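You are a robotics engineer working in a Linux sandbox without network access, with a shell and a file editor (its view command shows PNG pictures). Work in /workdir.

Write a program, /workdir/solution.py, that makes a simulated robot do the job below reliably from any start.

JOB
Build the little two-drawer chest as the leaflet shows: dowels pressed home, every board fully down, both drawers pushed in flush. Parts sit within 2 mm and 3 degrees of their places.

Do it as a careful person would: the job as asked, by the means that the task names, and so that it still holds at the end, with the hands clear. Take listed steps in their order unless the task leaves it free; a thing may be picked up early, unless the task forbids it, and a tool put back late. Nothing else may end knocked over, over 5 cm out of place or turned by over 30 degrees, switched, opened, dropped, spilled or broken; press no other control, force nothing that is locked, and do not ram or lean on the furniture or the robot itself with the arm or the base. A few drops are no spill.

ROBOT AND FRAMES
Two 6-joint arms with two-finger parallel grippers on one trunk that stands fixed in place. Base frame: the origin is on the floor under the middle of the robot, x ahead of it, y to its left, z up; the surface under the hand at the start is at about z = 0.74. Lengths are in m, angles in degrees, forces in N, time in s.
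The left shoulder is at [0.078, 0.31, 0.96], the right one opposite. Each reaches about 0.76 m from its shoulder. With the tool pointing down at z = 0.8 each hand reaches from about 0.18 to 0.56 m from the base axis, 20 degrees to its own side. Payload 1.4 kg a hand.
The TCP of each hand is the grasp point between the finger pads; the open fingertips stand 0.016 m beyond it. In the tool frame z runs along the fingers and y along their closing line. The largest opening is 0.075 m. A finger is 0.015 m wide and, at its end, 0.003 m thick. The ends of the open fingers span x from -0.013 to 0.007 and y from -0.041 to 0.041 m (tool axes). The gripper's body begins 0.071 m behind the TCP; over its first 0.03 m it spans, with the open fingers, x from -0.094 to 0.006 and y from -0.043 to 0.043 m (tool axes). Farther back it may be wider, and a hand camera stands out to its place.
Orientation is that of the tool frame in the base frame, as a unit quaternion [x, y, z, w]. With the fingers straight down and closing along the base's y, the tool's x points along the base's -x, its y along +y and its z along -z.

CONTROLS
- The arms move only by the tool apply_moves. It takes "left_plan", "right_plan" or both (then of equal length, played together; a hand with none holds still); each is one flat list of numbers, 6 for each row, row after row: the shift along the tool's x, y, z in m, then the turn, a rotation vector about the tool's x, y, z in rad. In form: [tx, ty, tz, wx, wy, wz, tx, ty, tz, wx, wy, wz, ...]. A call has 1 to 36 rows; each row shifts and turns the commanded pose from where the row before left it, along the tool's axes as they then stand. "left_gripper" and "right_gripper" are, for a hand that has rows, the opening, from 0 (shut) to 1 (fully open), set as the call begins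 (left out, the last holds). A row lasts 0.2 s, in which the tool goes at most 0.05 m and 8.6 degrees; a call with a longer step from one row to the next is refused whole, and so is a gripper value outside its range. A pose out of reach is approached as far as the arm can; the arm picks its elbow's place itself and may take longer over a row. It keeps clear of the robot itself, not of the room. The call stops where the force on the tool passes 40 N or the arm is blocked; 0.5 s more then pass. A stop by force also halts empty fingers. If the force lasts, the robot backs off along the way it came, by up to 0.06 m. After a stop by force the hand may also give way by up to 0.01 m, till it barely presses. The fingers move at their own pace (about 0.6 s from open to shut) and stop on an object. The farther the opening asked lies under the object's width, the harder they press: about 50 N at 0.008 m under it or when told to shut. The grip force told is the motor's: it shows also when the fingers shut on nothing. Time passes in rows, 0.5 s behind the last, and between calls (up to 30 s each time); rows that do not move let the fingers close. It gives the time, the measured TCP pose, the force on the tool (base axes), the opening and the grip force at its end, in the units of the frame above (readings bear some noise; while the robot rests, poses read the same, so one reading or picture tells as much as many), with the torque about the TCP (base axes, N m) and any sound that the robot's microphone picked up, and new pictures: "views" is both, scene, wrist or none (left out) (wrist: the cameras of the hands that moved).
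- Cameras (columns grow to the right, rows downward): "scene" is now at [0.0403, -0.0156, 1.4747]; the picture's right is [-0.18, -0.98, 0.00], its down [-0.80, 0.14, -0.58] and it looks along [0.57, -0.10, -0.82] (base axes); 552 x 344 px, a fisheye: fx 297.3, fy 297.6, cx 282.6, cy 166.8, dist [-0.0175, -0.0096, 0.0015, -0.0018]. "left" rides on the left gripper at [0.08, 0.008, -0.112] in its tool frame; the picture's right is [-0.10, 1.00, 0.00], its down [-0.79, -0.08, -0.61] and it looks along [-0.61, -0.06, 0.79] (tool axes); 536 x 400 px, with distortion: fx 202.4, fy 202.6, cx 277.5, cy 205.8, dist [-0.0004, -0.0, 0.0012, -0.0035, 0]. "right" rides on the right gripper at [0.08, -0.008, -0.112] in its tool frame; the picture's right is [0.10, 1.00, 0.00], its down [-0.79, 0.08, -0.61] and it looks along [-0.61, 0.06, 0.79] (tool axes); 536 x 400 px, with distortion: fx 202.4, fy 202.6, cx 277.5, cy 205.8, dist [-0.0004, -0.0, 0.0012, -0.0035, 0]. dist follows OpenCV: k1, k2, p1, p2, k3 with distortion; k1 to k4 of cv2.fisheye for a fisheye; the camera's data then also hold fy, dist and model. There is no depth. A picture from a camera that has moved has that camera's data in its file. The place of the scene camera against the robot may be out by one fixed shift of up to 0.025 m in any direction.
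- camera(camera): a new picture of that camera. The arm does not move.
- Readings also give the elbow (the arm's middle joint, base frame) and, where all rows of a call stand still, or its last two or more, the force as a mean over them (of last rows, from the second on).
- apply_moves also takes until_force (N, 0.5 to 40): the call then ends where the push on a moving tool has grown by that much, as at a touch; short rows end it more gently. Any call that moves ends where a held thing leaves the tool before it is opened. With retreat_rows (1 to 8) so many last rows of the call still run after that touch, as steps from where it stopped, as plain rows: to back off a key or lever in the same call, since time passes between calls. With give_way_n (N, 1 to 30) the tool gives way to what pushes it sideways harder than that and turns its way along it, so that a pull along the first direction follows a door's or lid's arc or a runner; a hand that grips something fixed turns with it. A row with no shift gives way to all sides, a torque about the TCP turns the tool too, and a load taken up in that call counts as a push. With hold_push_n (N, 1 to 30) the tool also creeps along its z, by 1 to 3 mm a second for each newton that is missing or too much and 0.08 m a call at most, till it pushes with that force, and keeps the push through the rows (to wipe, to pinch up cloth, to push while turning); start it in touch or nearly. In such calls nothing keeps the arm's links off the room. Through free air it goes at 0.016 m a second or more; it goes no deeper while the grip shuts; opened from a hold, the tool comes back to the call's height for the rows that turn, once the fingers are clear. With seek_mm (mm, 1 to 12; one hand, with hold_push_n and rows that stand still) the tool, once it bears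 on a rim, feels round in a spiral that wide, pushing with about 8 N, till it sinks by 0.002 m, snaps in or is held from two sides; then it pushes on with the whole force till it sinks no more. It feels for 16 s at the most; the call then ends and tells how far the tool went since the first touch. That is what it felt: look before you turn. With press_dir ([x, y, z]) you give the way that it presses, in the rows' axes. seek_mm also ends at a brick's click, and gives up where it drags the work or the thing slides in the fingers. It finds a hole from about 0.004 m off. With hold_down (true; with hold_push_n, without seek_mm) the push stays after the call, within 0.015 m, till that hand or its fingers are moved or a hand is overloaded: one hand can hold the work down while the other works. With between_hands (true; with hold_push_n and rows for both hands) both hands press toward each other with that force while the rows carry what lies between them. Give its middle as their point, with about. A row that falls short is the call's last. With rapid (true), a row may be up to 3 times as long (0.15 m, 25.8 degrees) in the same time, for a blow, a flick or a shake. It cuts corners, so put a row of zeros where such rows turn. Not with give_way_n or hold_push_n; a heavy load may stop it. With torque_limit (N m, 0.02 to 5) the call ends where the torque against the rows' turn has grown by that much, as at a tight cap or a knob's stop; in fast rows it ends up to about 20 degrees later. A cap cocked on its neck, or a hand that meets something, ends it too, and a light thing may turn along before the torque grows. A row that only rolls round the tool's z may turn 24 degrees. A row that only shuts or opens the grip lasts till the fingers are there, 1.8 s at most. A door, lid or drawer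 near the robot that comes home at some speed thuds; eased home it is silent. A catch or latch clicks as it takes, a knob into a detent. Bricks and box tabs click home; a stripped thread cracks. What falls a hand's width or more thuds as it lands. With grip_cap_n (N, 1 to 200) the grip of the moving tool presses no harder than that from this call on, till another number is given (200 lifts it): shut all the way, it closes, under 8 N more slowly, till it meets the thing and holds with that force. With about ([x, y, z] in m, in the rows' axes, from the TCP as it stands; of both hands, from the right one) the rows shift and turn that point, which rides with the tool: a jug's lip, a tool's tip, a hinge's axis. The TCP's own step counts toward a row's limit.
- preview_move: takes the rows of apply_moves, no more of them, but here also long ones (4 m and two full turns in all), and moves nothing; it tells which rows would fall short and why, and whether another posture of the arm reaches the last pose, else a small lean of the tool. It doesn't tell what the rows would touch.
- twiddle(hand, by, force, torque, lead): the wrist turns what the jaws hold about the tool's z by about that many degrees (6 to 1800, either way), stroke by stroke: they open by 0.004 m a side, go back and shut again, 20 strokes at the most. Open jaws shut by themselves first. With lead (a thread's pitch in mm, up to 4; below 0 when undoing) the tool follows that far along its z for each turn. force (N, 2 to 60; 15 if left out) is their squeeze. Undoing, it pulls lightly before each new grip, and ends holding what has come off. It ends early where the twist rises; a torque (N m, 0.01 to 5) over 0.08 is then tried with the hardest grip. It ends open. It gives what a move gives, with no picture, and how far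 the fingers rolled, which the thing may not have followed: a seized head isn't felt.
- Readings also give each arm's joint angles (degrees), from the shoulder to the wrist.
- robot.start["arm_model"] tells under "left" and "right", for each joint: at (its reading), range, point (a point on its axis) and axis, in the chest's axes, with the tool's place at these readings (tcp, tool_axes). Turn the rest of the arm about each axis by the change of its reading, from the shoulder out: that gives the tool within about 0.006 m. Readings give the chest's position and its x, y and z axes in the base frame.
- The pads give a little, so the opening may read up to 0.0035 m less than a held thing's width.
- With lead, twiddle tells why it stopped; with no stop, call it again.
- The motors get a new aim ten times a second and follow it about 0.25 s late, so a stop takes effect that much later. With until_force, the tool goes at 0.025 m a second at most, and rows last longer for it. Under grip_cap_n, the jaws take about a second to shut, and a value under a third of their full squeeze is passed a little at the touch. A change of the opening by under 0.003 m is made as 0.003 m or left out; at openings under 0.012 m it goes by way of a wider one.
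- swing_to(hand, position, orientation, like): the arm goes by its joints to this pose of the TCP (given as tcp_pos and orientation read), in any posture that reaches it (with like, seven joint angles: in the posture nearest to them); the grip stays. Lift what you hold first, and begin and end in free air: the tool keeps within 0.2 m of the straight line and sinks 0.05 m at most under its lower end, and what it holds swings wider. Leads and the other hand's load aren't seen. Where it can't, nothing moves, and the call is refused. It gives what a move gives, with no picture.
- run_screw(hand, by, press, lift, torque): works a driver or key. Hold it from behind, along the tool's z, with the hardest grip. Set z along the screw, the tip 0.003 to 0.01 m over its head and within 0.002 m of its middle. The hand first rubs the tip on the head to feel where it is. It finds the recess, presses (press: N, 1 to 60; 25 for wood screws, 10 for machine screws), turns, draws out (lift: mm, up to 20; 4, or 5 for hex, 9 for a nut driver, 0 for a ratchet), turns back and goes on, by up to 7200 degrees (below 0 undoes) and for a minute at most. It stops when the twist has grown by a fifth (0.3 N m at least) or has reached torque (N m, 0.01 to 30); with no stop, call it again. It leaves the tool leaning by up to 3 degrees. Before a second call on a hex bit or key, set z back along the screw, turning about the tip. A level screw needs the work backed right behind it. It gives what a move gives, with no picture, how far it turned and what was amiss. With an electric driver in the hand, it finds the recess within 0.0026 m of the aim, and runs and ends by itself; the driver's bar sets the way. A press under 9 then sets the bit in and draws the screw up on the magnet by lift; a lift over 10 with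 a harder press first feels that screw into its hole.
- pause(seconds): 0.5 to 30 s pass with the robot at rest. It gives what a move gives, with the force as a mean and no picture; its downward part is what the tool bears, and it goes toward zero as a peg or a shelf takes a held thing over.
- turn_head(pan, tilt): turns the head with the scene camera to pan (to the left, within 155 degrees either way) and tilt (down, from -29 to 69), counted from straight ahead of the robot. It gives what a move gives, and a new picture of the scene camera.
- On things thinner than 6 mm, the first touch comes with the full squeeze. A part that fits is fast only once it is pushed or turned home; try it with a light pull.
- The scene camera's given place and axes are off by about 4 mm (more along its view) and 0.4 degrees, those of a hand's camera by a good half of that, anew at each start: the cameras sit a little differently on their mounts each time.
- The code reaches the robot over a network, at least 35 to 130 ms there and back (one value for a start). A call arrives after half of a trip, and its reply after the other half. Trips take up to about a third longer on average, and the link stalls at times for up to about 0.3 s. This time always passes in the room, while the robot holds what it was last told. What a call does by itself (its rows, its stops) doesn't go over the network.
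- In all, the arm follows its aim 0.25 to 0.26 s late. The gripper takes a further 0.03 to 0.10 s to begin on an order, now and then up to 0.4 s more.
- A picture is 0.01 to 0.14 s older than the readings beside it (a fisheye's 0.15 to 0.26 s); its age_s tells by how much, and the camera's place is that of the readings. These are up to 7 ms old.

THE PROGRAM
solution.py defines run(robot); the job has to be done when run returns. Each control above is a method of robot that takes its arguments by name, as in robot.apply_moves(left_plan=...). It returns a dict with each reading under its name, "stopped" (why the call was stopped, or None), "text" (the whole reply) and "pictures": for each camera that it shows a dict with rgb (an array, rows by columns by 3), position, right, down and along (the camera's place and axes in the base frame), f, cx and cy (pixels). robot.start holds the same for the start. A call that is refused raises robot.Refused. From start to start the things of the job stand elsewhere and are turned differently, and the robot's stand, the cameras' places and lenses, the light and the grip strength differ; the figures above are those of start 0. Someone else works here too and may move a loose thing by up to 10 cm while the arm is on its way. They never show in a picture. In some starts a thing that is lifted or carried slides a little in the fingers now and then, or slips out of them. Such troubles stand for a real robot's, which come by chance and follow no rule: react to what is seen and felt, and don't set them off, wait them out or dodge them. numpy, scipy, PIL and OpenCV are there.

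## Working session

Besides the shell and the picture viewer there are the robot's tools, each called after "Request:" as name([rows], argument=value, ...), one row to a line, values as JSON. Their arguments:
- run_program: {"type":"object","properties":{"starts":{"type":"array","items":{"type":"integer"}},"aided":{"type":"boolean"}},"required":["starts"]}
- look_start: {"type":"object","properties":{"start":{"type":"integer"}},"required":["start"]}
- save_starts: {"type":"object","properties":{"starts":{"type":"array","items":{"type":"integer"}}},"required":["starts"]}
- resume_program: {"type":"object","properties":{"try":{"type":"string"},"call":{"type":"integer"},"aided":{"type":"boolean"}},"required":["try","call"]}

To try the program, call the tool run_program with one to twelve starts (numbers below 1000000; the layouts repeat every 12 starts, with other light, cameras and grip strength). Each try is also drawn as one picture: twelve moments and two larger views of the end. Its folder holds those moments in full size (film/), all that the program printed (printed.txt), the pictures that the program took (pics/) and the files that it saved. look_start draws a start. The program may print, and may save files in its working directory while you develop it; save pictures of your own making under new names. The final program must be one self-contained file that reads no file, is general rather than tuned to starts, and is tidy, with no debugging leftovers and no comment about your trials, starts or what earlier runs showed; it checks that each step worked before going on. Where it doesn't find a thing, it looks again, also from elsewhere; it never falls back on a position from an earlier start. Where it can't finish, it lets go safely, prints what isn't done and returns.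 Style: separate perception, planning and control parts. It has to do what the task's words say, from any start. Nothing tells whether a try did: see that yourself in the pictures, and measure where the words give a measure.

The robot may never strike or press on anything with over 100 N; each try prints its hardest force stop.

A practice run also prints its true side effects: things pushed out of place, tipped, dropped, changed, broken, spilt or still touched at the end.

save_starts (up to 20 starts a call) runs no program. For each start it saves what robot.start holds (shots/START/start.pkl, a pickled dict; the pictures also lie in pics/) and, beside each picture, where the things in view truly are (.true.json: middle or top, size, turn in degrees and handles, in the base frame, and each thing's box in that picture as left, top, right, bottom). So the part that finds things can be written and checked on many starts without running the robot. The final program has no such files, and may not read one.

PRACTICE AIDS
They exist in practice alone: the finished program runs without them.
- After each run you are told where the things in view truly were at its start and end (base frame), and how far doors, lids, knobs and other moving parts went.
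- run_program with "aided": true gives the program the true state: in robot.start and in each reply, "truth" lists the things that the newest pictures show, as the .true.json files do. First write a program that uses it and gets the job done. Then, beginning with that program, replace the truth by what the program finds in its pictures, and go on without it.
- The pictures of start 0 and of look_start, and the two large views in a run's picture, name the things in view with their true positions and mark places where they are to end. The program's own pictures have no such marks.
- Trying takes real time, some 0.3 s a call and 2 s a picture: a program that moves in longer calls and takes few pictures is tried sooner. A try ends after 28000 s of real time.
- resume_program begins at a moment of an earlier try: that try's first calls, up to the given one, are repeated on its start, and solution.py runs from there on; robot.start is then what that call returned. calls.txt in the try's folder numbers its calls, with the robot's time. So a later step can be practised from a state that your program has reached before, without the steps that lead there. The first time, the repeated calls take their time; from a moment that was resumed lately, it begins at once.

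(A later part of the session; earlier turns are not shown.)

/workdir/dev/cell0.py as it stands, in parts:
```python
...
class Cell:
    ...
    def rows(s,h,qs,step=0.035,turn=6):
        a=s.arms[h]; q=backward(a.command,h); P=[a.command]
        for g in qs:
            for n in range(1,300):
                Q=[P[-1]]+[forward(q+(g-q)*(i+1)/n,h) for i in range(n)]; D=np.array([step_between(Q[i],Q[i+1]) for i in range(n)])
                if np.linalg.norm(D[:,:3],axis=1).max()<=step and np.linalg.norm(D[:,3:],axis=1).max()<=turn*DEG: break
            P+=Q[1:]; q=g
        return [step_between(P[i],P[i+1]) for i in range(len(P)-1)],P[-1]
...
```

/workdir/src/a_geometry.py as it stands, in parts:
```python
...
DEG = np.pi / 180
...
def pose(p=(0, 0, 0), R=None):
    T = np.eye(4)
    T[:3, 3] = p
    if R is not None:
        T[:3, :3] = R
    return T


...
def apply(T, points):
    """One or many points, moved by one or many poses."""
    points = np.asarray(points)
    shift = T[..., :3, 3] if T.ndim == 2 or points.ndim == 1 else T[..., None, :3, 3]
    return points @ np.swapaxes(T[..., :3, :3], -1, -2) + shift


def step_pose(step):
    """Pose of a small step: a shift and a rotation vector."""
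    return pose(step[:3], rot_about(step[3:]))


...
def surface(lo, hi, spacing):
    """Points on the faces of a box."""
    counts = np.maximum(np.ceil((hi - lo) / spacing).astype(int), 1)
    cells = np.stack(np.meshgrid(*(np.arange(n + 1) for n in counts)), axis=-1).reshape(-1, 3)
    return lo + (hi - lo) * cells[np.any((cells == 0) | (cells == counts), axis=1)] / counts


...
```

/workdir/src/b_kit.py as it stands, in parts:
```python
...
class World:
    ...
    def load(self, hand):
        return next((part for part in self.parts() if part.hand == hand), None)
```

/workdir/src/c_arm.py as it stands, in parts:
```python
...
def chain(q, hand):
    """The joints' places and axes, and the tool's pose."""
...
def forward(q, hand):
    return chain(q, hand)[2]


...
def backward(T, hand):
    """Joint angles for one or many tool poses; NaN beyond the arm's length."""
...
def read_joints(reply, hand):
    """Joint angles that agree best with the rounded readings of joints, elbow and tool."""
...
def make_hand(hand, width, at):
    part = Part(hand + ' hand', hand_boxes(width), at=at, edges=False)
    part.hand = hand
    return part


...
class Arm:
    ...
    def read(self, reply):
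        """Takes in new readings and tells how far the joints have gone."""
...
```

```bash
cd /workdir; sed -n '/^\[58 /,/^\[63 /p;/^\[205 /,/^\[212 /p;/^\[224 /,/^\[231 /p' runs/024_start53/log.txt | cut -c1-250; ls runs/024_start53/ov | sed -n 15,90p | tr '\n' ' '; cat dev/mont.py dev/env.py dev/replay.py dev/t32.py dev/t27.py
```

```text
[58 146s] look l [(180, 201)] unseen [('dowel', (18, 2))]
[58 146s] dowels [([-8.1, -84.7, 4.0], [-7.5, -84.6, 4.0]), ([77.7, -200.3, 3.4], [77.5, -200.2, 4.0]), ([-8.0, -131.0, 2.5], [-7.7, -131.6, 4.0]), ([179.5, -142.7, 3.7], [180.5, -142.4, 4.0]), ([-20.1, -205.7, 3.4], [-20.4, -204.9, 4.0]), ([-26.1, -
[58 146s] == pick [-26.1, -192.1, 16.0] [-20.4, -204.9, 4.0] left -0.2 False known 6 empty 6
[60 153s] look l [(268, 333)] unseen [('dowel', (20, 0))]
[60 153s] == pick [-8.1, -84.7, 4.0] [-7.7, -131.6, 4.0] left -0.4 True known 5 empty 6
[62 158s] look l [(279, 294)] unseen []
[62 158s] == pick [-100.0, -178.2, 17.5] [-99.9, -178.3, 18.0] left 0.0 False known 5 empty 6
[64 166s] look l [(184, 203)] unseen []
[65 168s] settle l [-0.4, 0.1, -0.7]
[66 169s] look l [(193, 221)] unseen []
[67 171s] settle l [0.2, -0.5, 0.2]
[68 172s] look l [(193, 215)] unseen []
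[70 175s] fingers l 0.0 6.5 tip [-99.2, -177.4, 17.0]
[72 178s] look l [(189, 217)] unseen [] ('held', (6, 2), [-1.1, -0.0, 14.9], [0.22, -0.0, 0.97])
[72 178s] == insert ('left', [-1.1, -0.0, 14.9], [0.22, -0.0, 0.97], 16.0) (115, 0)
[74 186s] look l [(221, 234)] unseen [] ('held', (6, 5), [-1.1, -0.0, 14.9], [0.22, -0.0, 0.97])
[77 190s] settle l [-0.1, 0.1, 0.3]
[78 191s] look l [(184, 195)] unseen [] ('held', (6, 3), [-1.1, -0.0, 14.9], [0.22, -0.0, 0.97])
[79 195s]   ! {'stopped': 'stopped in row 8 (left hand): it sank and bears again, or is held from two sides; the commanded pose is now the measured one', 'the left tool went since the first touch': [0.0002, -0.0001, -0.008], 'heard': 'snap', 'stopped
[79 195s] press l (22,) True [-1.41  0.7   8.57] [113.7, 1.4, 18.8] [([114.5, 1.1, 20.1], [-34.5, -176.5, -0.1])]
[79 195s] == drive ('left', [-1.1, -0.0, 14.9], [0.22, -0.0, 0.97], 16.0) (115, 0) True
[82 198s] fingers l 20.0 20.5 tip [114.1, 1.4, 19.8]
[84 201s] look l [(220, 231)] unseen []
[84 201s] == pick [-7.6, -131.8, 3.7] [-7.7, -131.6, 4.0] left -0.4 True known 4 empty 5
[86 205s] look l [(311, 339)] unseen []
[90 211s] settle l [-0.8, 0.4, 1.3]
[91 212s] look l [(276, 303)] unseen [('dowel', (10, 5))]
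[95 218s] settle l [1.6, -0.9, 1.0]
[96 218s] look l [(241, 273)] unseen []
[99 222s] settle l [-0.5, -0.2, 0.1]
[100 223s] look l [(265, 296)] unseen []
[102 226s] fingers l 0.0 28.6 tip [-10.6, -129.4, 0.5]
[104 229s] look l [(319, 358)] unseen [] ('held', (19, 12), [-3.0, 0.0, 11.8], [-0.03, 1.0, -0.02])
[104 229s] == lay_out ('left', [-3.0, 0.0, 11.8], [-0.03, 1.0, -0.02], 30.0)
[106 236s] look l [(196, 205)] unseen [] ('held', (19, 19), [-3.1, 0.0, 12.1], [-0.03, 1.0, -0.02])
[107 238s] settle l [-0.1, 0.1, -1.0]
[109 242s] fingers l 38.6 38.7 tip [-90.4, -87.2, 41.2]
[111 245s] look l [(198, 212)] unseen []
[111 245s] == pick [-90.5, -88.8, 43.7] [-90.5, -89.1, 44.0] left -0.2 False known 4 empty 5
[113 253s] look l [(270, 306)] unseen []
[115 257s] settle l [-0.2, 0.2, -1.3]
[116 258s] look l [(265, 287)] unseen []
[118 261s] fingers l 0.0 6.5 tip [-81.6, -89.4, 40.7]
[120 264s] look l [(257, 289)] unseen [] ('held', (14, 13), [9.3, 0.0, 11.3], [0.99, -0.0, -0.15])
[120 264s] == hand_over ('left', [9.3, 0.0, 11.3], [0.99, -0.0, -0.15], 11.5)
[122 270s] look l [(173, 189)] unseen [] ('held', (15, 13), [9.1, 0.1, 11.5], [0.99, -0.01, -0.16])
[124 278s] look lr [(145, 162), (20, 21)] unseen [] ('held', (15, 13), [9.1, 0.1, 11.7], [0.99, -0.01, -0.16])
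[128 284s] settle r [-0.7, 0.5, 0.4]
[129 285s] look lr [(122, 132), (18, 18)] unseen [] ('held', (15, 13), [9.0, 0.1, 11.8], [0.99, -0.01, -0.16])
[133 291s] settle r [0.4, 0.8, 0.4]
[134 292s] look lr [(107, 114), (6, 6)] unseen [] ('held', (10, 8), [8.9, 0.1, 11.9], [0.99, -0.01, -0.16])
[136 294s] settle r [0.0, -0.0, -0.4]
[138 297s] settle r [0.1, 0.3, -0.0]
[139 298s] look lr [(96, 101), (2, 7)] unseen [] ('held', (4, 2), [8.9, 0.1, 11.9], [0.99, -0.01, -0.16])
[140 300s] fingers r 0.0 6.5 tip [43.8, -56.3, 107.7]
[141 301s] fingers l 20.0 20.3 tip [50.3, -50.8, 99.9]
[143 304s] look lr [(131, 139), (4, 10)] unseen [] ('held', (7, 7), [-0.4, -0.1, 15.5], [0.22, -0.0, 0.98])
[145 312s] look r [(4, 9)] unseen [] ('held', (0, 0), [-0.4, -0.1, 15.5], [0.22, -0.0, 0.98])
[145 312s] == insert ('right', [-0.4, -0.1, 15.5], [0.22, -0.0, 0.98], 15.5) (43, -127.5)
[147 318s] look r [(0, 0)] unseen [] ('held', (0, 0), [-0.4, -0.1, 15.5], [0.22, -0.0, 0.98])
[151 324s] settle r [1.6, 2.8, 0.3]
[152 325s] look r [(0, 0)] unseen [] ('held', (0, 0), [-0.4, -0.1, 15.5], [0.22, -0.0, 0.98])
[154 328s] settle r [0.2, 0.5, 0.7]
[155 328s] look r [(0, 0)] unseen [] ('held', (0, 0), [-0.4, -0.1, 15.5], [0.22, -0.0, 0.98])
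[156 332s]   ! {'stopped': 'stopped in row 8 (right hand): it sank and bears again, or is held from two sides; the commanded pose is now the measured one', 'the right tool went since the first touch': [0.0001, 0.0018, -0.0102], 'heard': 'snap', 'stop
[156 332s] press r (22,) True [-0.14 -0.38  9.72] [41.0, -127.5, 20.7] [([41.3, -127.3, 21.2], [68.2, -166.2, -0.1])]
[156 332s] == drive ('right', [-0.4, -0.1, 15.5], [0.22, -0.0, 0.98], 15.5) (43, -127.5) True
[159 336s] fingers r 20.0 20.3 tip [41.7, -127.0, 21.8]
[161 338s] look r [(0, 0)] unseen []
[161 338s] == pick [179.3, -142.6, 3.3] [180.5, -141.4, 4.0] left -0.7 True known 3 empty 4
[164 353s] look l [(169, 181)] unseen []
[168 360s] settle l [1.8, -1.3, 3.6]
[169 360s] look l [(162, 181)] unseen []
[173 367s] settle l [-4.5, 1.9, -4.0]
[174 368s] look l [(171, 191)] unseen []
[178 374s] settle l [2.5, -2.1, 3.5]
[179 374s] look l [(167, 188)] unseen []
[181 378s] fingers l 0.0 28.6 tip [183.5, -144.2, 3.6]
[183 380s] look l [(174, 183)] unseen [] ('held', (21, 20), [3.3, -0.0, 15.7], [0.02, 1.0, 0.0])
[183 380s] == lay_out ('left', [3.3, -0.0, 15.7], [0.02, 1.0, 0.0], 30.0)
[185 386s] look l [(194, 201)] unseen [] ('held', (23, 21), [3.2, -0.0, 15.9], [0.02, 1.0, 0.0])
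[186 388s] settle l [-1.2, 0.2, -2.3]
[188 392s] fingers l 38.6 38.7 tip [-120.8, -93.6, 44.6]
[190 394s] look l [(198, 206)] unseen []
[190 394s] == pick [-120.6, -88.3, 44.0] [-120.5, -88.6, 44.0] left -0.2 True known 3 empty 4
[193 405s] look l [(271, 294)] unseen []
[194 407s] settle l [0.5, -0.2, -1.0]
[195 408s] look l [(258, 285)] unseen []
[197 411s] fingers l 0.0 6.7 tip [-125.2, -84.4, 40.6]
[199 414s] look l [(302, 330)] unseen [] ('held', (8, 7), [-2.6, -0.1, 11.8], [-0.99, 0.01, -0.13])
[199 414s] == lay_out ('left', [-2.6, -0.1, 11.8], [-0.99, 0.01, -0.13], 24.0)
[201 417s] look l [(307, 333)] unseen [] ('held', (8, 7), [-2.6, -0.0, 11.8], [-0.99, 0.01, -0.1])
[203 420s] settle l [0.4, -0.4, -0.9]
[205 424s] fingers l 16.7 16.6 tip [-94.7, -88.6, 41.5]
[205 424s] fingers l 16.7 16.6 tip [-94.7, -88.6, 41.5]
[207 427s] look l [(310, 338)] unseen []
[207 427s] look l [(310, 338)] unseen []
[207 427s] == pick [-90.8, -87.8, 44.4] [-90.5, -88.1, 44.0] right -0.3 False known 3 empty 4
[207 427s] == pick [-90.8, -87.8, 44.4] [-90.5, -88.1, 44.0] right -0.3 False known 3 empty 4
[210 441s] look r [(0, 0)] unseen []
[210 441s] look r [(0, 0)] unseen []
[210 441s] == pick [77.3, -200.2, 3.9] [77.5, -200.2, 4.0] left -3.1 True known 2 empty 4
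[210 441s] == pick [77.3, -200.2, 3.9] [77.5, -200.2, 4.0] left -3.1 True known 2 empty 4
[213 457s] look l [(225, 271)] unseen []
[213 457s] look l [(225, 271)] unseen []
[214 459s] settle l [0.3, 0.1, -1.2]
[214 459s] settle l [0.3, 0.1, -1.2]
[215 460s] look l [(234, 283)] unseen []
[215 460s] look l [(234, 283)] unseen []
[217 463s] fingers l 0.0 29.0 tip [77.3, -205.8, 1.8]
[217 463s] fingers l 0.0 29.0 tip [77.3, -205.8, 1.8]
[219 466s] look l [(243, 289)] unseen [] ('held', (24, 21), [5.5, 0.7, 10.9], [-0.1, 0.99, -0.05])
[219 466s] look l [(243, 289)] unseen [] ('held', (24, 21), [5.5, 0.7, 10.9], [-0.1, 0.99, -0.05])
[219 466s] == lay_out ('left', [5.5, 0.7, 10.9], [-0.1, 0.99, -0.05], 30.0)
[219 466s] == lay_out ('left', [5.5, 0.7, 10.9], [-0.1, 0.99, -0.05], 30.0)
[221 470s] look l [(189, 207)] unseen [] ('held', (24, 18), [5.2, 0.6, 11.4], [-0.11, 0.99, -0.05])
[221 470s] look l [(189, 207)] unseen [] ('held', (24, 18), [5.2, 0.6, 11.4], [-0.11, 0.99, -0.05])
[222 472s] settle l [1.6, -0.2, -0.4]
[222 472s] settle l [1.6, -0.2, -0.4]
[224 476s] fingers l 39.0 38.7 tip [-92.3, -103.2, 44.8]
[224 476s] fingers l 39.0 38.7 tip [-92.3, -103.2, 44.8]
[224 476s] fingers l 39.0 38.7 tip [-92.3, -103.2, 44.8]
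[226 479s] look l [(211, 218)] unseen []
[226 479s] look l [(211, 218)] unseen []
[226 479s] look l [(211, 218)] unseen []
[226 479s] == pick [-90.7, -97.2, 44.8] [-90.3, -98.1, 44.0] right -0.2 False known 2 empty 4
[226 479s] == pick [-90.7, -97.2, 44.8] [-90.3, -98.1, 44.0] right -0.2 False known 2 empty 4
[226 479s] == pick [-90.7, -97.2, 44.8] [-90.3, -98.1, 44.0] right -0.2 False known 2 empty 4
[229 494s] look r [(0, 0)] unseen []
[229 494s] look r [(0, 0)] unseen []
[229 494s] look r [(0, 0)] unseen []
[229 494s] == pick [-20.9, -205.3, 4.0] [-20.4, -204.9, 4.0] left -3.3 True known 1 empty 4
[229 494s] == pick [-20.9, -205.3, 4.0] [-20.4, -204.9, 4.0] left -3.3 True known 1 empty 4
[229 494s] == pick [-20.9, -205.3, 4.0] [-20.4, -204.9, 4.0] left -3.3 True known 1 empty 4
[232 509s] look l [(216, 275)] unseen []
[232 509s] look l [(216, 275)] unseen []
[232 509s] look l [(216, 275)] unseen []
[236 515s] settle l [-2.3, 0.8, 0.1]
[236 515s] settle l [-2.3, 0.8, 0.1]
[236 515s] settle l [-2.3, 0.8, 0.1]
[237 516s] look l [(187, 235)] unseen []
[237 516s] look l [(187, 235)] unseen []
[237 516s] look l [(187, 235)] unseen []
[241 522s] settle l [1.6, -0.7, 0.4]
[241 522s] settle l [1.6, -0.7, 0.4]
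[241 522s] settle l [1.6, -0.7, 0.4]
[242 522s] look l [(184, 233)] unseen []
[242 522s] look l [(184, 233)] unseen []
[242 522s] look l [(184, 233)] unseen []
[245 526s] settle l [-0.7, 0.1, -0.1]
[245 526s] settle l [-0.7, 0.1, -0.1]
[245 526s] settle l [-0.7, 0.1, -0.1]
[246 527s] look l [(188, 237)] unseen []
[246 527s] look l [(188, 237)] unseen []
[246 527s] look l [(188, 237)] unseen []
[248 530s] fingers l 0.0 28.8 tip [-18.9, -212.8, 5.4]
[248 530s] fingers l 0.0 28.8 tip [-18.9, -212.8, 5.4]
[248 530s] fingers l 0.0 28.8 tip [-18.9, -212.8, 5.4]
[250 533s] look l [(235, 292)] unseen [] ('held', (24, 23), [6.0, 0.4, 11.5], [-0.09, 1.0, -0.03])
[250 533s] look l [(235, 292)] unseen [] ('held', (24, 23), [6.0, 0.4, 11.5], [-0.09, 1.0, -0.03])
[250 533s] look l [(235, 292)] unseen [] ('held', (24, 23), [6.0, 0.4, 11.5], [-0.09, 1.0, -0.03])
[250 533s] == lay_out ('left', [6.0, 0.4, 11.5], [-0.09, 1.0, -0.03], 30.0)
[250 533s] == lay_out ('left', [6.0, 0.4, 11.5], [-0.09, 1.0, -0.03], 30.0)
[250 533s] == lay_out ('left', [6.0, 0.4, 11.5], [-0.09, 1.0, -0.03], 30.0)
[252 537s] look l [(175, 190)] unseen [] ('held', (23, 22), [5.8, 0.4, 11.9], [-0.1, 0.99, -0.02])
[252 537s] look l [(175, 190)] unseen [] ('held', (23, 22), [5.8, 0.4, 11.9], [-0.1, 0.99, -0.02])
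[252 537s] look l [(175, 190)] unseen [] ('held', (23, 22), [5.8, 0.4, 11.9], [-0.1, 0.99, -0.02])
[253 539s] settle l [-0.6, 0.9, -2.7]
[253 539s] settle l [-0.6, 0.9, -2.7]
[253 539s] settle l [-0.6, 0.9, -2.7]
[255 543s] fingers l 38.8 38.9 tip [-85.8, -101.3, 46.5]
[255 543s] fingers l 38.8 38.9 tip [-85.8, -101.3, 46.5]
[255 543s] fingers l 38.8 38.9 tip [-85.8, -101.3, 46.5]
[257 546s] look l [(158, 179)] unseen []
[257 546s] look l [(158, 179)] unseen []
[257 546s] look l [(158, 179)] unseen []
[259 551s] look l [(76, 87)] unseen []
[259 551s] look l [(76, 87)] unseen []
[259 551s] look l [(76, 87)] unseen []
[261 555s] look l [(98, 109)] unseen []
[261 555s] look l [(98, 109)] unseen []
[261 555s] look l [(98, 109)] unseen []
[263 562s] look l [(199, 219)] unseen []
[263 562s] look l [(199, 219)] unseen []
[263 562s] look l [(199, 219)] unseen []
[263 562s] dowels [([-86.2, -94.6, 43.7], [-86.4, -95.0, 44.0]), ([-9.5, -84.9, 3.1], [43.2, -127.7, 21.0]), ([-87.4, -62.8, 42.8], [-87.9, -63.0, 44.0]), ([-84.4, -103.1, 42.7], [-84.2, -103.0, 44.0])]
[263 562s] dowels [([-86.2, -94.6, 43.7], [-86.4, -95.0, 44.0]), ([-9.5, -84.9, 3.1], [43.2, -127.7, 21.0]), ([-87.4, -62.8, 42.8], [-87.9, -63.0, 44.0]), ([-84.4, -103.1, 42.7], [-84.2, -103.0, 44.0])]
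[263 562s] dowels [([-86.2, -94.6, 43.7], [-86.4, -95.0, 44.0]), ([-9.5, -84.9, 3.1], [43.2, -127.7, 21.0]), ([-87.4, -62.8, 42.8], [-87.9, -63.0, 44.0]), ([-84.4, -103.1, 42.7], [-84.2, -103.0, 44.0])]
[263 562s] == pick [-9.5, -84.9, 3.1] [43.2, -127.7, 21.0] left -0.5 True known 4 empty 4
[263 562s] == pick [-9.5, -84.9, 3.1] [43.2, -127.7, 21.0] left -0.5 True known 4 empty 4
[263 562s] == pick [-9.5, -84.9, 3.1] [43.2, -127.7, 21.0] left -0.5 True known 4 empty 4
[265 569s] look l [(378, 407)] unseen []
[265 569s] look l [(378, 407)] unseen []
[265 569s] look l [(378, 407)] unseen []
[265 569s] == pick [-87.5, -62.7, 43.4] [-87.9, -63.0, 44.0] right -3.3 False known 3 empty 4
[265 569s] == pick [-87.5, -62.7, 43.4] [-87.9, -63.0, 44.0] right -3.3 False known 3 empty 4
[265 569s] == pick [-87.5, -62.7, 43.4] [-87.9, -63.0, 44.0] right -3.3 False known 3 empty 4
[269 586s] look r [(0, 0)] unseen []
[269 586s] look r [(0, 0)] unseen []
[269 586s] look r [(0, 0)] unseen []
[273 605s] look l [(203, 257)] unseen []
[273 605s] look l [(203, 257)] unseen []
[273 605s] look l [(203, 257)] unseen []
[276 622s] look r [(8, 17)] unseen []
[276 622s] look r [(8, 17)] unseen []
[276 622s] look r [(8, 17)] unseen []
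[279 636s] look l [(317, 335)] unseen []
[279 636s] look l [(317, 335)] unseen []
[279 636s] look l [(317, 335)] unseen []
[281 641s] look l [(102, 113)] unseen []
[281 641s] look l [(102, 113)] unseen []
[281 641s] look l [(102, 113)] unseen []
[283 646s] look l [(177, 198)] unseen []
[283 646s] look l [(177, 198)] unseen []
[283 646s] look l [(177, 198)] unseen []
[283 646s] dowels [([-86.3, -94.8, 44.7], [-87.9, -63.0, 44.0]), ([-84.6, -103.0, 44.1], [-87.9, -63.0, 44.0]), ([-8.0, -84.4, 4.1], [-7.5, -84.6, 4.0])]
[283 646s] dowels [([-86.3, -94.8, 44.7], [-87.9, -63.0, 44.0]), ([-84.6, -103.0, 44.1], [-87.9, -63.0, 44.0]), ([-8.0, -84.4, 4.1], [-7.5, -84.6, 4.0])]
[283 646s] dowels [([-86.3, -94.8, 44.7], [-87.9, -63.0, 44.0]), ([-84.6, -103.0, 44.1], [-87.9, -63.0, 44.0]), ([-8.0, -84.4, 4.1], [-7.5, -84.6, 4.0])]
[283 646s] == pick [-84.6, -103.0, 44.1] [-87.9, -63.0, 44.0] left -0.3 True known 3 empty 4
[283 646s] == pick [-84.6, -103.0, 44.1] [-87.9, -63.0, 44.0] left -0.3 True known 3 empty 4
[283 646s] == pick [-84.6, -103.0, 44.1] [-87.9, -63.0, 44.0] left -0.3 True known 3 empty 4
[285 651s] look l [(195, 224)] unseen []
[285 651s] look l [(195, 224)] unseen []
[285 651s] look l [(195, 224)] unseen []
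[285 651s] == pick [-87.4, -62.9, 44.5] [-87.9, -63.0, 44.0] right -0.2 False known 4 empty 4
[285 651s] == pick [-87.4, -62.9, 44.5] [-87.9, -63.0, 44.0] right -0.2 False known 4 empty 4
[285 651s] == pick [-87.4, -62.9, 44.5] [-87.9, -63.0, 44.0] right -0.2 False known 4 empty 4
[288 666s] look r [(0, 0)] unseen []
[288 666s] look r [(0, 0)] unseen []
[288 666s] look r [(0, 0)] unseen []
[291 682s] look l [(364, 413)] unseen []
< truncated lines 232-1215 >
...44.0]), ([-9.2, -85.1, 3.3], [-7.5, -84.6, 4.0]), ([-81.6, -32.0, 42.6], [-79.5, -31.9, 44.0])]
[847 2540s] dowels [([-87.9, -78.1, 43.7], [-87.7, -78.0, 44.0]), ([-88.8, 0.2, 44.0], [-88.0, -0.0, 44.0]), ([-87.5, -77.7, 43.7], [-87.7, -78.0, 44.0]), ([-9.2, -85.1, 3.3], [-7.5, -84.6, 4.0]), ([-81.6, -32.0, 42.6], [-79.5, -31.9, 44.0])]
[847 2540s] dowels [([-87.9, -78.1, 43.7], [-87.7, -78.0, 44.0]), ([-88.8, 0.2, 44.0], [-88.0, -0.0, 44.0]), ([-87.5, -77.7, 43.7], [-87.7, -78.0, 44.0]), ([-9.2, -85.1, 3.3], [-7.5, -84.6, 4.0]), ([-81.6, -32.0, 42.6], [-79.5, -31.9, 44.0])]
[847 2540s] == nudge [-87.5, -77.7, 43.7] [-87.7, -78.0, 44.0] left 0.0 known 5 empty 4
[847 2540s] == nudge [-87.5, -77.7, 43.7] [-87.7, -78.0, 44.0] left 0.0 known 5 empty 4
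[847 2540s] == nudge [-87.5, -77.7, 43.7] [-87.7, -78.0, 44.0] left 0.0 known 5 empty 4
[849 2552s] look l [(224, 237)] unseen []
[849 2552s] look l [(224, 237)] unseen []
[849 2552s] look l [(224, 237)] unseen []
[852 2557s] settle l [0.2, 0.3, -0.8]
[852 2557s] settle l [0.2, 0.3, -0.8]
[852 2557s] settle l [0.2, 0.3, -0.8]
[853 2558s] look l [(255, 286)] unseen []
[853 2558s] look l [(255, 286)] unseen []
[853 2558s] look l [(255, 286)] unseen []
[858 2572s] look l [(250, 301)] unseen [('dowel', (23, 0)), ('dowel', (25, 7))]
[858 2572s] look l [(250, 301)] unseen [('dowel', (23, 0)), ('dowel', (25, 7))]
[858 2572s] look l [(250, 301)] unseen [('dowel', (23, 0)), ('dowel', (25, 7))]
[860 2577s] look l [(273, 293)] unseen []
[860 2577s] look l [(273, 293)] unseen []
[860 2577s] look l [(273, 293)] unseen []
[862 2582s] look l [(207, 232)] unseen []
[862 2582s] look l [(207, 232)] unseen []
[862 2582s] look l [(207, 232)] unseen []
[865 2598s] look r [(8, 12)] unseen []
[865 2598s] look r [(8, 12)] unseen []
[865 2598s] look r [(8, 12)] unseen []
[865 2598s] dowels [([-88.5, -0.1, 44.3], [-93.3, -101.1, 44.0]), ([-8.0, -85.2, 4.6], [-7.5, -84.6, 4.0]), ([-79.8, -32.1, 44.2], [-93.3, -101.1, 44.0]), ([-93.7, -101.2, 44.4], [-93.3, -101.1, 44.0])]
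[865 2598s] dowels [([-88.5, -0.1, 44.3], [-93.3, -101.1, 44.0]), ([-8.0, -85.2, 4.6], [-7.5, -84.6, 4.0]), ([-79.8, -32.1, 44.2], [-93.3, -101.1, 44.0]), ([-93.7, -101.2, 44.4], [-93.3, -101.1, 44.0])]
[865 2598s] dowels [([-88.5, -0.1, 44.3], [-93.3, -101.1, 44.0]), ([-8.0, -85.2, 4.6], [-7.5, -84.6, 4.0]), ([-79.8, -32.1, 44.2], [-93.3, -101.1, 44.0]), ([-93.7, -101.2, 44.4], [-93.3, -101.1, 44.0])]
[865 2598s] == pick [-93.7, -101.2, 44.4] [-93.3, -101.1, 44.0] right -0.2 False known 4 empty 4
[865 2598s] == pick [-93.7, -101.2, 44.4] [-93.3, -101.1, 44.0] right -0.2 False known 4 empty 4
[865 2598s] == pick [-93.7, -101.2, 44.4] [-93.3, -101.1, 44.0] right -0.2 False known 4 empty 4
[867 2609s] look r [(0, 0)] unseen []
[867 2609s] look r [(0, 0)] unseen []
[867 2609s] look r [(0, 0)] unseen []
[870 2624s] look l [(159, 186)] unseen []
[870 2624s] look l [(159, 186)] unseen []
[870 2624s] look l [(159, 186)] unseen []
[872 2628s] look l [(83, 98)] unseen []
[872 2628s] look l [(83, 98)] unseen []
[872 2628s] look l [(83, 98)] unseen []
[874 2632s] look l [(100, 123)] unseen []
[874 2632s] look l [(100, 123)] unseen []
[874 2632s] look l [(100, 123)] unseen []
[876 2637s] look l [(244, 268)] unseen []
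[876 2637s] look l [(244, 268)] unseen []
[876 2637s] look l [(244, 268)] unseen []
[876 2637s] dowels [([-88.5, -0.1, 44.3], [-88.0, -0.0, 44.0]), ([-8.2, -85.1, 4.3], [-7.5, -84.6, 4.0]), ([-79.8, -32.1, 44.2], [-79.5, -31.9, 44.0]), ([-92.5, -101.0, 44.9], [-93.3, -101.1, 44.0])]
[876 2637s] dowels [([-88.5, -0.1, 44.3], [-88.0, -0.0, 44.0]), ([-8.2, -85.1, 4.3], [-7.5, -84.6, 4.0]), ([-79.8, -32.1, 44.2], [-79.5, -31.9, 44.0]), ([-92.5, -101.0, 44.9], [-93.3, -101.1, 44.0])]
[876 2637s] dowels [([-88.5, -0.1, 44.3], [-88.0, -0.0, 44.0]), ([-8.2, -85.1, 4.3], [-7.5, -84.6, 4.0]), ([-79.8, -32.1, 44.2], [-79.5, -31.9, 44.0]), ([-92.5, -101.0, 44.9], [-93.3, -101.1, 44.0])]
[876 2637s] == pick [-79.8, -32.1, 44.2] [-79.5, -31.9, 44.0] right -0.2 False known 4 empty 4
[876 2637s] == pick [-79.8, -32.1, 44.2] [-79.5, -31.9, 44.0] right -0.2 False known 4 empty 4
[876 2637s] == pick [-79.8, -32.1, 44.2] [-79.5, -31.9, 44.0] right -0.2 False known 4 empty 4
[879 2657s] look r [(0, 0)] unseen []
[879 2657s] look r [(0, 0)] unseen []
[879 2657s] look r [(0, 0)] unseen []
[882 2674s] look l [(172, 196)] unseen []
[882 2674s] look l [(172, 196)] unseen []
[882 2674s] look l [(172, 196)] unseen []
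[884 2679s] look l [(271, 292)] unseen []
[884 2679s] look l [(271, 292)] unseen []
[884 2679s] look l [(271, 292)] unseen []
[886 2684s] look l [(67, 79)] unseen []
[886 2684s] look l [(67, 79)] unseen []
[886 2684s] look l [(67, 79)] unseen []
[888 2689s] look l [(171, 196)] unseen []
[888 2689s] look l [(171, 196)] unseen []
[888 2689s] look l [(171, 196)] unseen []
[890 2698s] look l [(201, 221)] unseen []
[890 2698s] look l [(201, 221)] unseen []
[890 2698s] look l [(201, 221)] unseen []
[890 2698s] dowels [([-88.6, -0.2, 44.0], [-88.0, -0.0, 44.0]), ([-8.1, -85.0, 4.2], [-7.5, -84.6, 4.0]), ([-93.8, -101.4, 43.8], [-93.3, -101.1, 44.0]), ([-80.0, -33.2, 45.1], [-79.5, -31.9, 44.0])]
[890 2698s] dowels [([-88.6, -0.2, 44.0], [-88.0, -0.0, 44.0]), ([-8.1, -85.0, 4.2], [-7.5, -84.6, 4.0]), ([-93.8, -101.4, 43.8], [-93.3, -101.1, 44.0]), ([-80.0, -33.2, 45.1], [-79.5, -31.9, 44.0])]
[890 2698s] dowels [([-88.6, -0.2, 44.0], [-88.0, -0.0, 44.0]), ([-8.1, -85.0, 4.2], [-7.5, -84.6, 4.0]), ([-93.8, -101.4, 43.8], [-93.3, -101.1, 44.0]), ([-80.0, -33.2, 45.1], [-79.5, -31.9, 44.0])]
[890 2698s] == pick [-93.8, -101.4, 43.8] [-93.3, -101.1, 44.0] right -0.4 False known 4 empty 4
[890 2698s] == pick [-93.8, -101.4, 43.8] [-93.3, -101.1, 44.0] right -0.4 False known 4 empty 4
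[890 2698s] == pick [-93.8, -101.4, 43.8] [-93.3, -101.1, 44.0] right -0.4 False known 4 empty 4
[893 2715s] look r [(0, 0)] unseen []
[893 2715s] look r [(0, 0)] unseen []
[893 2715s] look r [(0, 0)] unseen []
[896 2730s] look l [(196, 219)] unseen []
[896 2730s] look l [(196, 219)] unseen []
[896 2730s] look l [(196, 219)] unseen []
[898 2734s] look l [(186, 228)] unseen []
[898 2734s] look l [(186, 228)] unseen []
[898 2734s] look l [(186, 228)] unseen []
[898 2734s] dowels [([-88.6, -0.2, 44.0], [-88.0, -0.0, 44.0]), ([-8.2, -85.0, 4.2], [-7.5, -84.6, 4.0]), ([-80.0, -33.2, 45.1], [-79.5, -31.9, 44.0]), ([164.2, -275.7, 4.1], [43.2, -127.7, 21.0])]
[898 2734s] dowels [([-88.6, -0.2, 44.0], [-88.0, -0.0, 44.0]), ([-8.2, -85.0, 4.2], [-7.5, -84.6, 4.0]), ([-80.0, -33.2, 45.1], [-79.5, -31.9, 44.0]), ([164.2, -275.7, 4.1], [43.2, -127.7, 21.0])]
[898 2734s] dowels [([-88.6, -0.2, 44.0], [-88.0, -0.0, 44.0]), ([-8.2, -85.0, 4.2], [-7.5, -84.6, 4.0]), ([-80.0, -33.2, 45.1], [-79.5, -31.9, 44.0]), ([164.2, -275.7, 4.1], [43.2, -127.7, 21.0])]
[898 2734s] == nudge [164.2, -275.7, 4.1] [43.2, -127.7, 21.0] right -2.5 known 4 empty 4
[898 2734s] == nudge [164.2, -275.7, 4.1] [43.2, -127.7, 21.0] right -2.5 known 4 empty 4
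[898 2734s] == nudge [164.2, -275.7, 4.1] [43.2, -127.7, 21.0] right -2.5 known 4 empty 4
[901 2752s] look r [(12, 14)] unseen []
[901 2752s] look r [(12, 14)] unseen []
[901 2752s] look r [(12, 14)] unseen []
[901 2752s] TROUBLE the step makes no headway
[901 2752s] TROUBLE the step makes no headway
[901 2752s] TROUBLE the step makes no headway
[901 2752s] Traceback (most recent call last):
[901 2752s] Traceback (most recent call last):
[901 2752s] Traceback (most recent call last):
  File "solution.py", line 2425, in stages
  File "solution.py", line 2425, in stages
  File "solution.py", line 2425, in stages
    (getattr(job,name) if isinstance(name,str) else lambda:name(job))(); name=getattr(name,'__name__',name); keep(job,name); print(name,P.n,round(P.t),end='; ')
    (getattr(job,name) if isinstance(name,str) else lambda:name(job))(); name=getattr(name,'__name__',name); keep(job,name); print(name,P.n,round(P.t),end='; ')
    (getattr(job,name) if isinstance(name,str) else lambda:name(job))(); name=getattr(name,'__name__',name); keep(job,name); print(name,P.n,round(P.t),end='; ')
    ~~~~~~~~~~~~~~~~~~~~~~~~~~~~~~~~~~~~~~~~~~~~~~~~~~~~~~~~~~~~~~~~~^^
    ~~~~~~~~~~~~~~~~~~~~~~~~~~~~~~~~~~~~~~~~~~~~~~~~~~~~~~~~~~~~~~~~~^^
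    ~~~~~~~~~~~~~~~~~~~~~~~~~~~~~~~~~~~~~~~~~~~~~~~~~~~~~~~~~~~~~~~~~^^
  File "solution.py", line 2299, in set_dowels
  File "solution.py", line 2299, in set_dowels
  File "solution.py", line 2299, in set_dowels
    self.persist(self.dowelling.advance, lambda: not self.dowelling.empty, 14, 90)
    self.persist(self.dowelling.advance, lambda: not self.dowelling.empty, 14, 90)
    self.persist(self.dowelling.advance, lambda: not self.dowelling.empty, 14, 90)
    ~~~~~~~~~~~~^^^^^^^^^^^^^^^^^^^^^^^^^^^^^^^^^^^^^^^^^^^^^^^^^^^^^^^^^^^^^^^^^^
    ~~~~~~~~~~~~^^^^^^^^^^^^^^^^^^^^^^^^^^^^^^^^^^^^^^^^^^^^^^^^^^^^^^^^^^^^^^^^^^
    ~~~~~~~~~~~~^^^^^^^^^^^^^^^^^^^^^^^^^^^^^^^^^^^^^^^^^^^^^^^^^^^^^^^^^^^^^^^^^^
  File "solution.py", line 2278, in persist
  File "solution.py", line 2278, in persist
  File "solution.py", line 2278, in persist
    raise Trouble('the step makes no headway')
    raise Trouble('the step makes no headway')
    raise Trouble('the step makes no headway')
<run_path>.Trouble: the step makes no headway
<run_path>.Trouble: the step makes no headway
<run_path>.Trouble: the step makes no headway



0048_l.jpg 0049_r.jpg 0052_l.jpg 0054_l.jpg 0056_l.jpg 0058_l.jpg 0060_l.jpg 0062_l.jpg 0064_l.jpg 0066_l.jpg 0068_l.jpg 0072_l.jpg 0074_l.jpg 0078_l.jpg 0084_l.jpg 0086_l.jpg 0091_l.jpg 0096_l.jpg 0100_l.jpg 0104_l.jpg 0106_l.jpg 0111_l.jpg 0113_l.jpg 0116_l.jpg 0120_l.jpg 0122_l.jpg 0124_l.jpg 0124_r.jpg 0129_l.jpg 0129_r.jpg 0134_l.jpg 0134_r.jpg 0139_l.jpg 0139_r.jpg 0143_l.jpg 0143_r.jpg 0145_r.jpg 0147_r.jpg 0152_r.jpg 0155_r.jpg 0161_r.jpg 0164_l.jpg 0169_l.jpg 0174_l.jpg 0179_l.jpg 0183_l.jpg 0185_l.jpg 0190_l.jpg 0193_l.jpg 0195_l.jpg 0199_l.jpg 0201_l.jpg 0207_l.jpg 0210_r.jpg 0213_l.jpg 0215_l.jpg 0219_l.jpg 0221_l.jpg 0226_l.jpg 0229_r.jpg 0232_l.jpg 0237_l.jpg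 0242_l.jpg 0246_l.jpg 0250_l.jpg 0252_l.jpg 0257_l.jpg 0259_l.jpg 0261_l.jpg 0263_l.jpg 0265_l.jpg 0269_r.jpg 0273_l.jpg 0276_r.jpg 0279_l.jpg 0281_l.jpg import sys,cv2,numpy as np
# usage: mont.py out scale cols files...   (hand pictures are turned upright)
out,sc,cols=sys.argv[1],float(sys.argv[2]),int(sys.argv[3])
ims=[]
for f in sys.argv[4:]:
    im=cv2.imread(f)
    if ('left' in f.split('/')[-1] or 'right' in f.split('/')[-1]): im=im[::-1,::-1]
    im=cv2.resize(im,None,fx=sc,fy=sc,interpolation=cv2.INTER_CUBIC if sc>1 else cv2.INTER_AREA)
    cv2.putText(im,f.split('/')[-1][:-4],(5,15),0,0.5,(0,255,255),1); ims.append(im)
H=max(i.shape[0] for i in ims);W=max(i.shape[1] for i in ims)
ims=[cv2.copyMakeBorder(i,0,H-i.shape[0],0,W-i.shape[1],0) for i in ims]
while len(ims)%cols: ims.append(np.zeros_like(ims[0]))
cv2.imwrite(out,np.vstack([np.hstack(ims[r:r+cols]) for r in range(0,len(ims),cols)]))
import glob as _g
for _f in sorted(_g.glob('/workdir/src/[a-z]_*.py'))+['/workdir/dev/dbg.py']: exec(compile(open(_f).read(),_f,'exec'))
# usage: python3 dev/replay.py run [hookfile] : repeats a run from its log with its own solution.py; keeps the pictures in /tmp/pics_run.pkl
import sys,os,pickle
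RUN=sys.argv[1]; SRC=os.environ.get('SRC') or f'/workdir/runs/{RUN}/solution.py'
exec(compile(open(SRC if os.path.exists(SRC) else '/workdir/solution.py').read(),'solution.py','exec'))
os.chdir('/workdir'); R=Replay(RUN); R.Refused=type('Refused',(Exception,),{}); os.makedirs('/tmp/rp',exist_ok=True)
_w=with_rgb
def with_rgb(run,i,r):
    r=dict(r); r['pictures']={c:dict(p,rgb=cv2.imread('/workdir/'+p['file'])[...,::-1]) for c,p in r.get('pictures',{}).items()}; return r
os.chdir('/tmp/rp'); os.system('rm -f log.txt'); SHOTS=[]
def grab(rig,r,*h):
    for p in r[0]: SHOTS.append(dict(n=P.n,hand=p.hand,pose=p.pose,data=R.L[R.i][2]['pictures'][p.hand],parts=[(q.name,q.pose,q.hand) for q in rig.world.parts()],hands=[(k,rig.arms[k].width,rig.tool(k)) for k in HANDS],room=rig.world.room.pose,truth=R.L[R.i][2].get('truth'),board=true_board(),fingers=rig.cal.fingers[p.hand]))
wrap(Rig,'look',grab); keep=lambda *a:None
if len(sys.argv)>2: exec(open('/workdir/'+sys.argv[2]).read())
run(R); pickle.dump(SHOTS,open(f'/tmp/pics_{RUN}.pkl','wb'))
__name__='x'; exec(open('dev/t27.py').read())
tot=[0,0,0]
for run in sys.argv[1:]:
    for s in pickle.load(open(f'/tmp/pics_{run}.pkl','rb')):
        if not s['truth'] or any(q[2] for q in s['parts']) or s['board'] is None: continue
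        p=picture(s); w=World(); w.room=make_room(.5); w.room.pose=s['room']
        w.drawers=[make_drawer(q[1]) for q in s['parts'] if q[0]=='drawer']
        for d in w.drawers: d.doubt(spread(4,4,1,1,1,2))
        bl=[w.room]+[make_hand(*h) for h in s['hands']]; p.cov=spread(.7,.7,.7,.2,.2,.2); parts=w.parts(); refine([p],parts,parts[1:],bl); p.blockers=bl
        sv=Survey.__new__(Survey); sv.world=w; sv.plan=Planner(w,None,None); sv.update_dowels(p)
        tr=np.array([apply(inverse(s['board']),t['centre']) for t in s['truth'] if 'dowel' in t['name']]+[[9,9,9]])
        e=[np.linalg.norm(tr-d.pose[:3,3],axis=1).min() for d in w.dowels]; vis=sight(p,tr+[0,0,.003])[1]
        miss=[(t*1e3).round().tolist() for t,v in zip(tr,vis) if v>0.5 and not any(np.linalg.norm(d.pose[:3,3]-t)<0.012 for d in w.dowels)]
        ph=[((d.pose[:3,3]*1e3).round().tolist()) for d,x in zip(w.dowels,e) if x>0.012]
        tot=np.add(tot,[len(e)-len(ph),len(ph),len(miss)])
        if ph or miss: print(run,s['n'],'ok',len(e)-len(ph),'phantom',ph,'missed',miss)
print(tot)
exec(open('dev/env.py').read())
from scipy.optimize import minimize
def picture(s):
    p=Picture(dict(s['data'],rgb=cv2.imread(s['data']['file'])[...,::-1]),s['hand']); p.pose=s['pose']; return p
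def wire(im,p,T,boxes,sc,col=(0,255,0)):
    for b in boxes:
        lo,hi=np.array(b[0:6:2])*MM,np.array(b[1:6:2])*MM
        for ax,a,c in BOX_EDGES:
            i,j=(ax+1)%3,(ax+2)%3; l=np.array([lo,hi]); l[:,i]=(lo,hi)[a][i]; l[:,j]=(lo,hi)[c][j]
            px,d=p.project(apply(T,np.linspace(l[0],l[1],12)))
            if d.min()>0.02: cv2.polylines(im,[(((px+.5)*sc-.5)*16).astype(np.int32)],False,col,1,cv2.LINE_AA,4)
def true_drawers(s):
    out=[]
    for t in s['truth'] or []:
        if 'drawer' in t['name']: out.append(inverse(s['board'])@pose([*t['centre'][:2],0.749],rot_z((t['yaw']+90)*DEG))@pose([-0.0495,0,0]))
    return out
if __name__=='__main__':
    ims=[]
    for run,n in (('023_start27',55),('023_start27',62),('023_start42',53),('023_start34',57)):
        s=[s for s in pickle.load(open(f'/tmp/pics_{run}.pkl','rb')) if s['n']==n][0]; p=picture(s)
        im=cv2.resize(np.clip((p.rgb/255)**0.7*255,0,255).astype(np.uint8)[...,::-1],None,fx=2,fy=2,interpolation=cv2.INTER_CUBIC)
        for T in true_drawers(s): wire(im,p,T,[(0,8,-55.5,55.5,0,73),(8,119,-55,55,0,63)],2)
        ims.append(im[::-1,::-1][240:,:])
    montage(ims,2)
```

```bash
cd /workdir; cat > dev/t33.py <<'E'
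exec(open('dev/env.py').read())
cam=np.vstack([surface(lo,hi,0.01) for lo,hi,_ in make_hand('',0.016,None).boxes])
for run in ('024_start51','024_start58','024_start49','024_start59','024_start54','024_start53'):
    L=pickle.load(open(f'runs/{run}/log.pkl','rb')); T=forward(read_joints(L[0][2],'left'),'left')
    for i,(n,k,r) in enumerate(L[:50]):
        if n=='swing_to' and k['hand']=='left': T=pose(k['position'],Rotation.from_quat(k['orientation']).as_matrix())
        if 'left_plan' in k:
            msg=[b for a,b in r.items() if 'out of reach' in a]; rows=np.reshape(k['left_plan'],(-1,6))
            if msg: rows=rows[:int(msg[0].split()[1])]
            for row in rows: T=T@step_pose(row)
            if msg or (run.endswith('53') and 38<i<44):
                P=apply(T,cam); j=P[:,0].argmin(); pl=chain(backward(T,'left'),'left')[0]
                print(run,i,'tcp',T[:3,3].round(3),'z',T[:3,2].round(2),'nearest',P[j].round(3),'wrist',pl[3].round(3),'hub',pl[4].round(3),(backward(T,'left')/DEG).round(0),msg and msg[0][-32:])
                if msg: break
E
python3 dev/t33.py; python3 -c "
import cv2
im=cv2.imread('runs/024_start58/film.png'); print(im.shape); cv2.imwrite('/tmp/a.png',cv2.resize(im,None,fx=0.7,fy=0.7,interpolation=cv2.INTER_AREA))"
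```

```text
024_start51 47 tcp [0.289 0.362 0.771] z [ 0.31 -0.03 -0.95] nearest [0.15  0.35  0.872] wrist [0.259 0.358 1.014] hub [0.28  0.364 0.942] [ 16.   9. 149.   5.   6.  19.] hort by 0.006 m and 0.0 degrees)
024_start58 41 tcp [0.299 0.272 0.777] z [ 0.36 -0.   -0.93] nearest [0.154 0.287 0.869] wrist [0.253 0.279 1.017] hub [0.279 0.276 0.947] [ -6.   6. 152.   1.  -2. -10.] hort by 0.006 m and 0.0 degrees)
024_start49 41 tcp [0.278 0.417 0.772] z [ 0.26 -0.05 -0.97] nearest [0.146 0.444 0.878] wrist [0.266 0.418 1.016] hub [0.279 0.425 0.943] [ 30.  14. 142.  12.  10.  28.] hort by 0.004 m and 0.0 degrees)
024_start59 45 tcp [0.296 0.272 0.773] z [ 0.36 -0.01 -0.93] nearest [0.153 0.293 0.866] wrist [0.252 0.277 1.013] hub [0.278 0.274 0.943] [ -7.   7. 153.  -0.  -2.  -8.] hort by 0.005 m and 0.0 degrees)
024_start54 43 tcp [0.288 0.28  0.769] z [ 0.3   0.02 -0.96] nearest [0.151 0.26  0.871] wrist [0.26  0.278 1.012] hub [0.281 0.275 0.94 ] [ -6.   9. 151.   4.  -3.  -4.] hort by 0.005 m and 0.0 degrees)
024_start53 39 tcp [0.377 0.484 0.771] z [ 0.31  0.02 -0.95] nearest [0.238 0.461 0.871] wrist [0.348 0.468 1.014] hub [0.367 0.478 0.942] [ 30.  30. 118.  16.   8.  30.] []
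024_start53 40 tcp [0.341 0.483 0.773] z [ 0.3   0.01 -0.95] nearest [0.203 0.464 0.873] wrist [0.316 0.468 1.016] hub [0.332 0.479 0.943] [ 33.  25. 125.  15.   9.  35.] []
024_start53 41 tcp [0.295 0.483 0.773] z [ 0.3   0.01 -0.95] nearest [0.157 0.465 0.874] wrist [0.272 0.468 1.017] hub [0.287 0.479 0.944] [ 38.  19. 134.  12.  10.  40.] []
024_start53 42 tcp [0.283 0.482 0.773] z [ 0.28  0.02 -0.96] nearest [0.148 0.463 0.877] wrist [0.266 0.467 1.017] hub [0.279 0.478 0.944] [ 39.  18. 135.  13.   9.  40.] []
024_start53 43 tcp [0.296 0.486 0.773] z [ 0.34  0.03 -0.94] nearest [0.155 0.463 0.868] wrist [0.265 0.467 1.015] hub [0.282 0.481 0.943] [ 39.  19. 136.   9.  11.  39.] []
(1000, 1280, 3)
```

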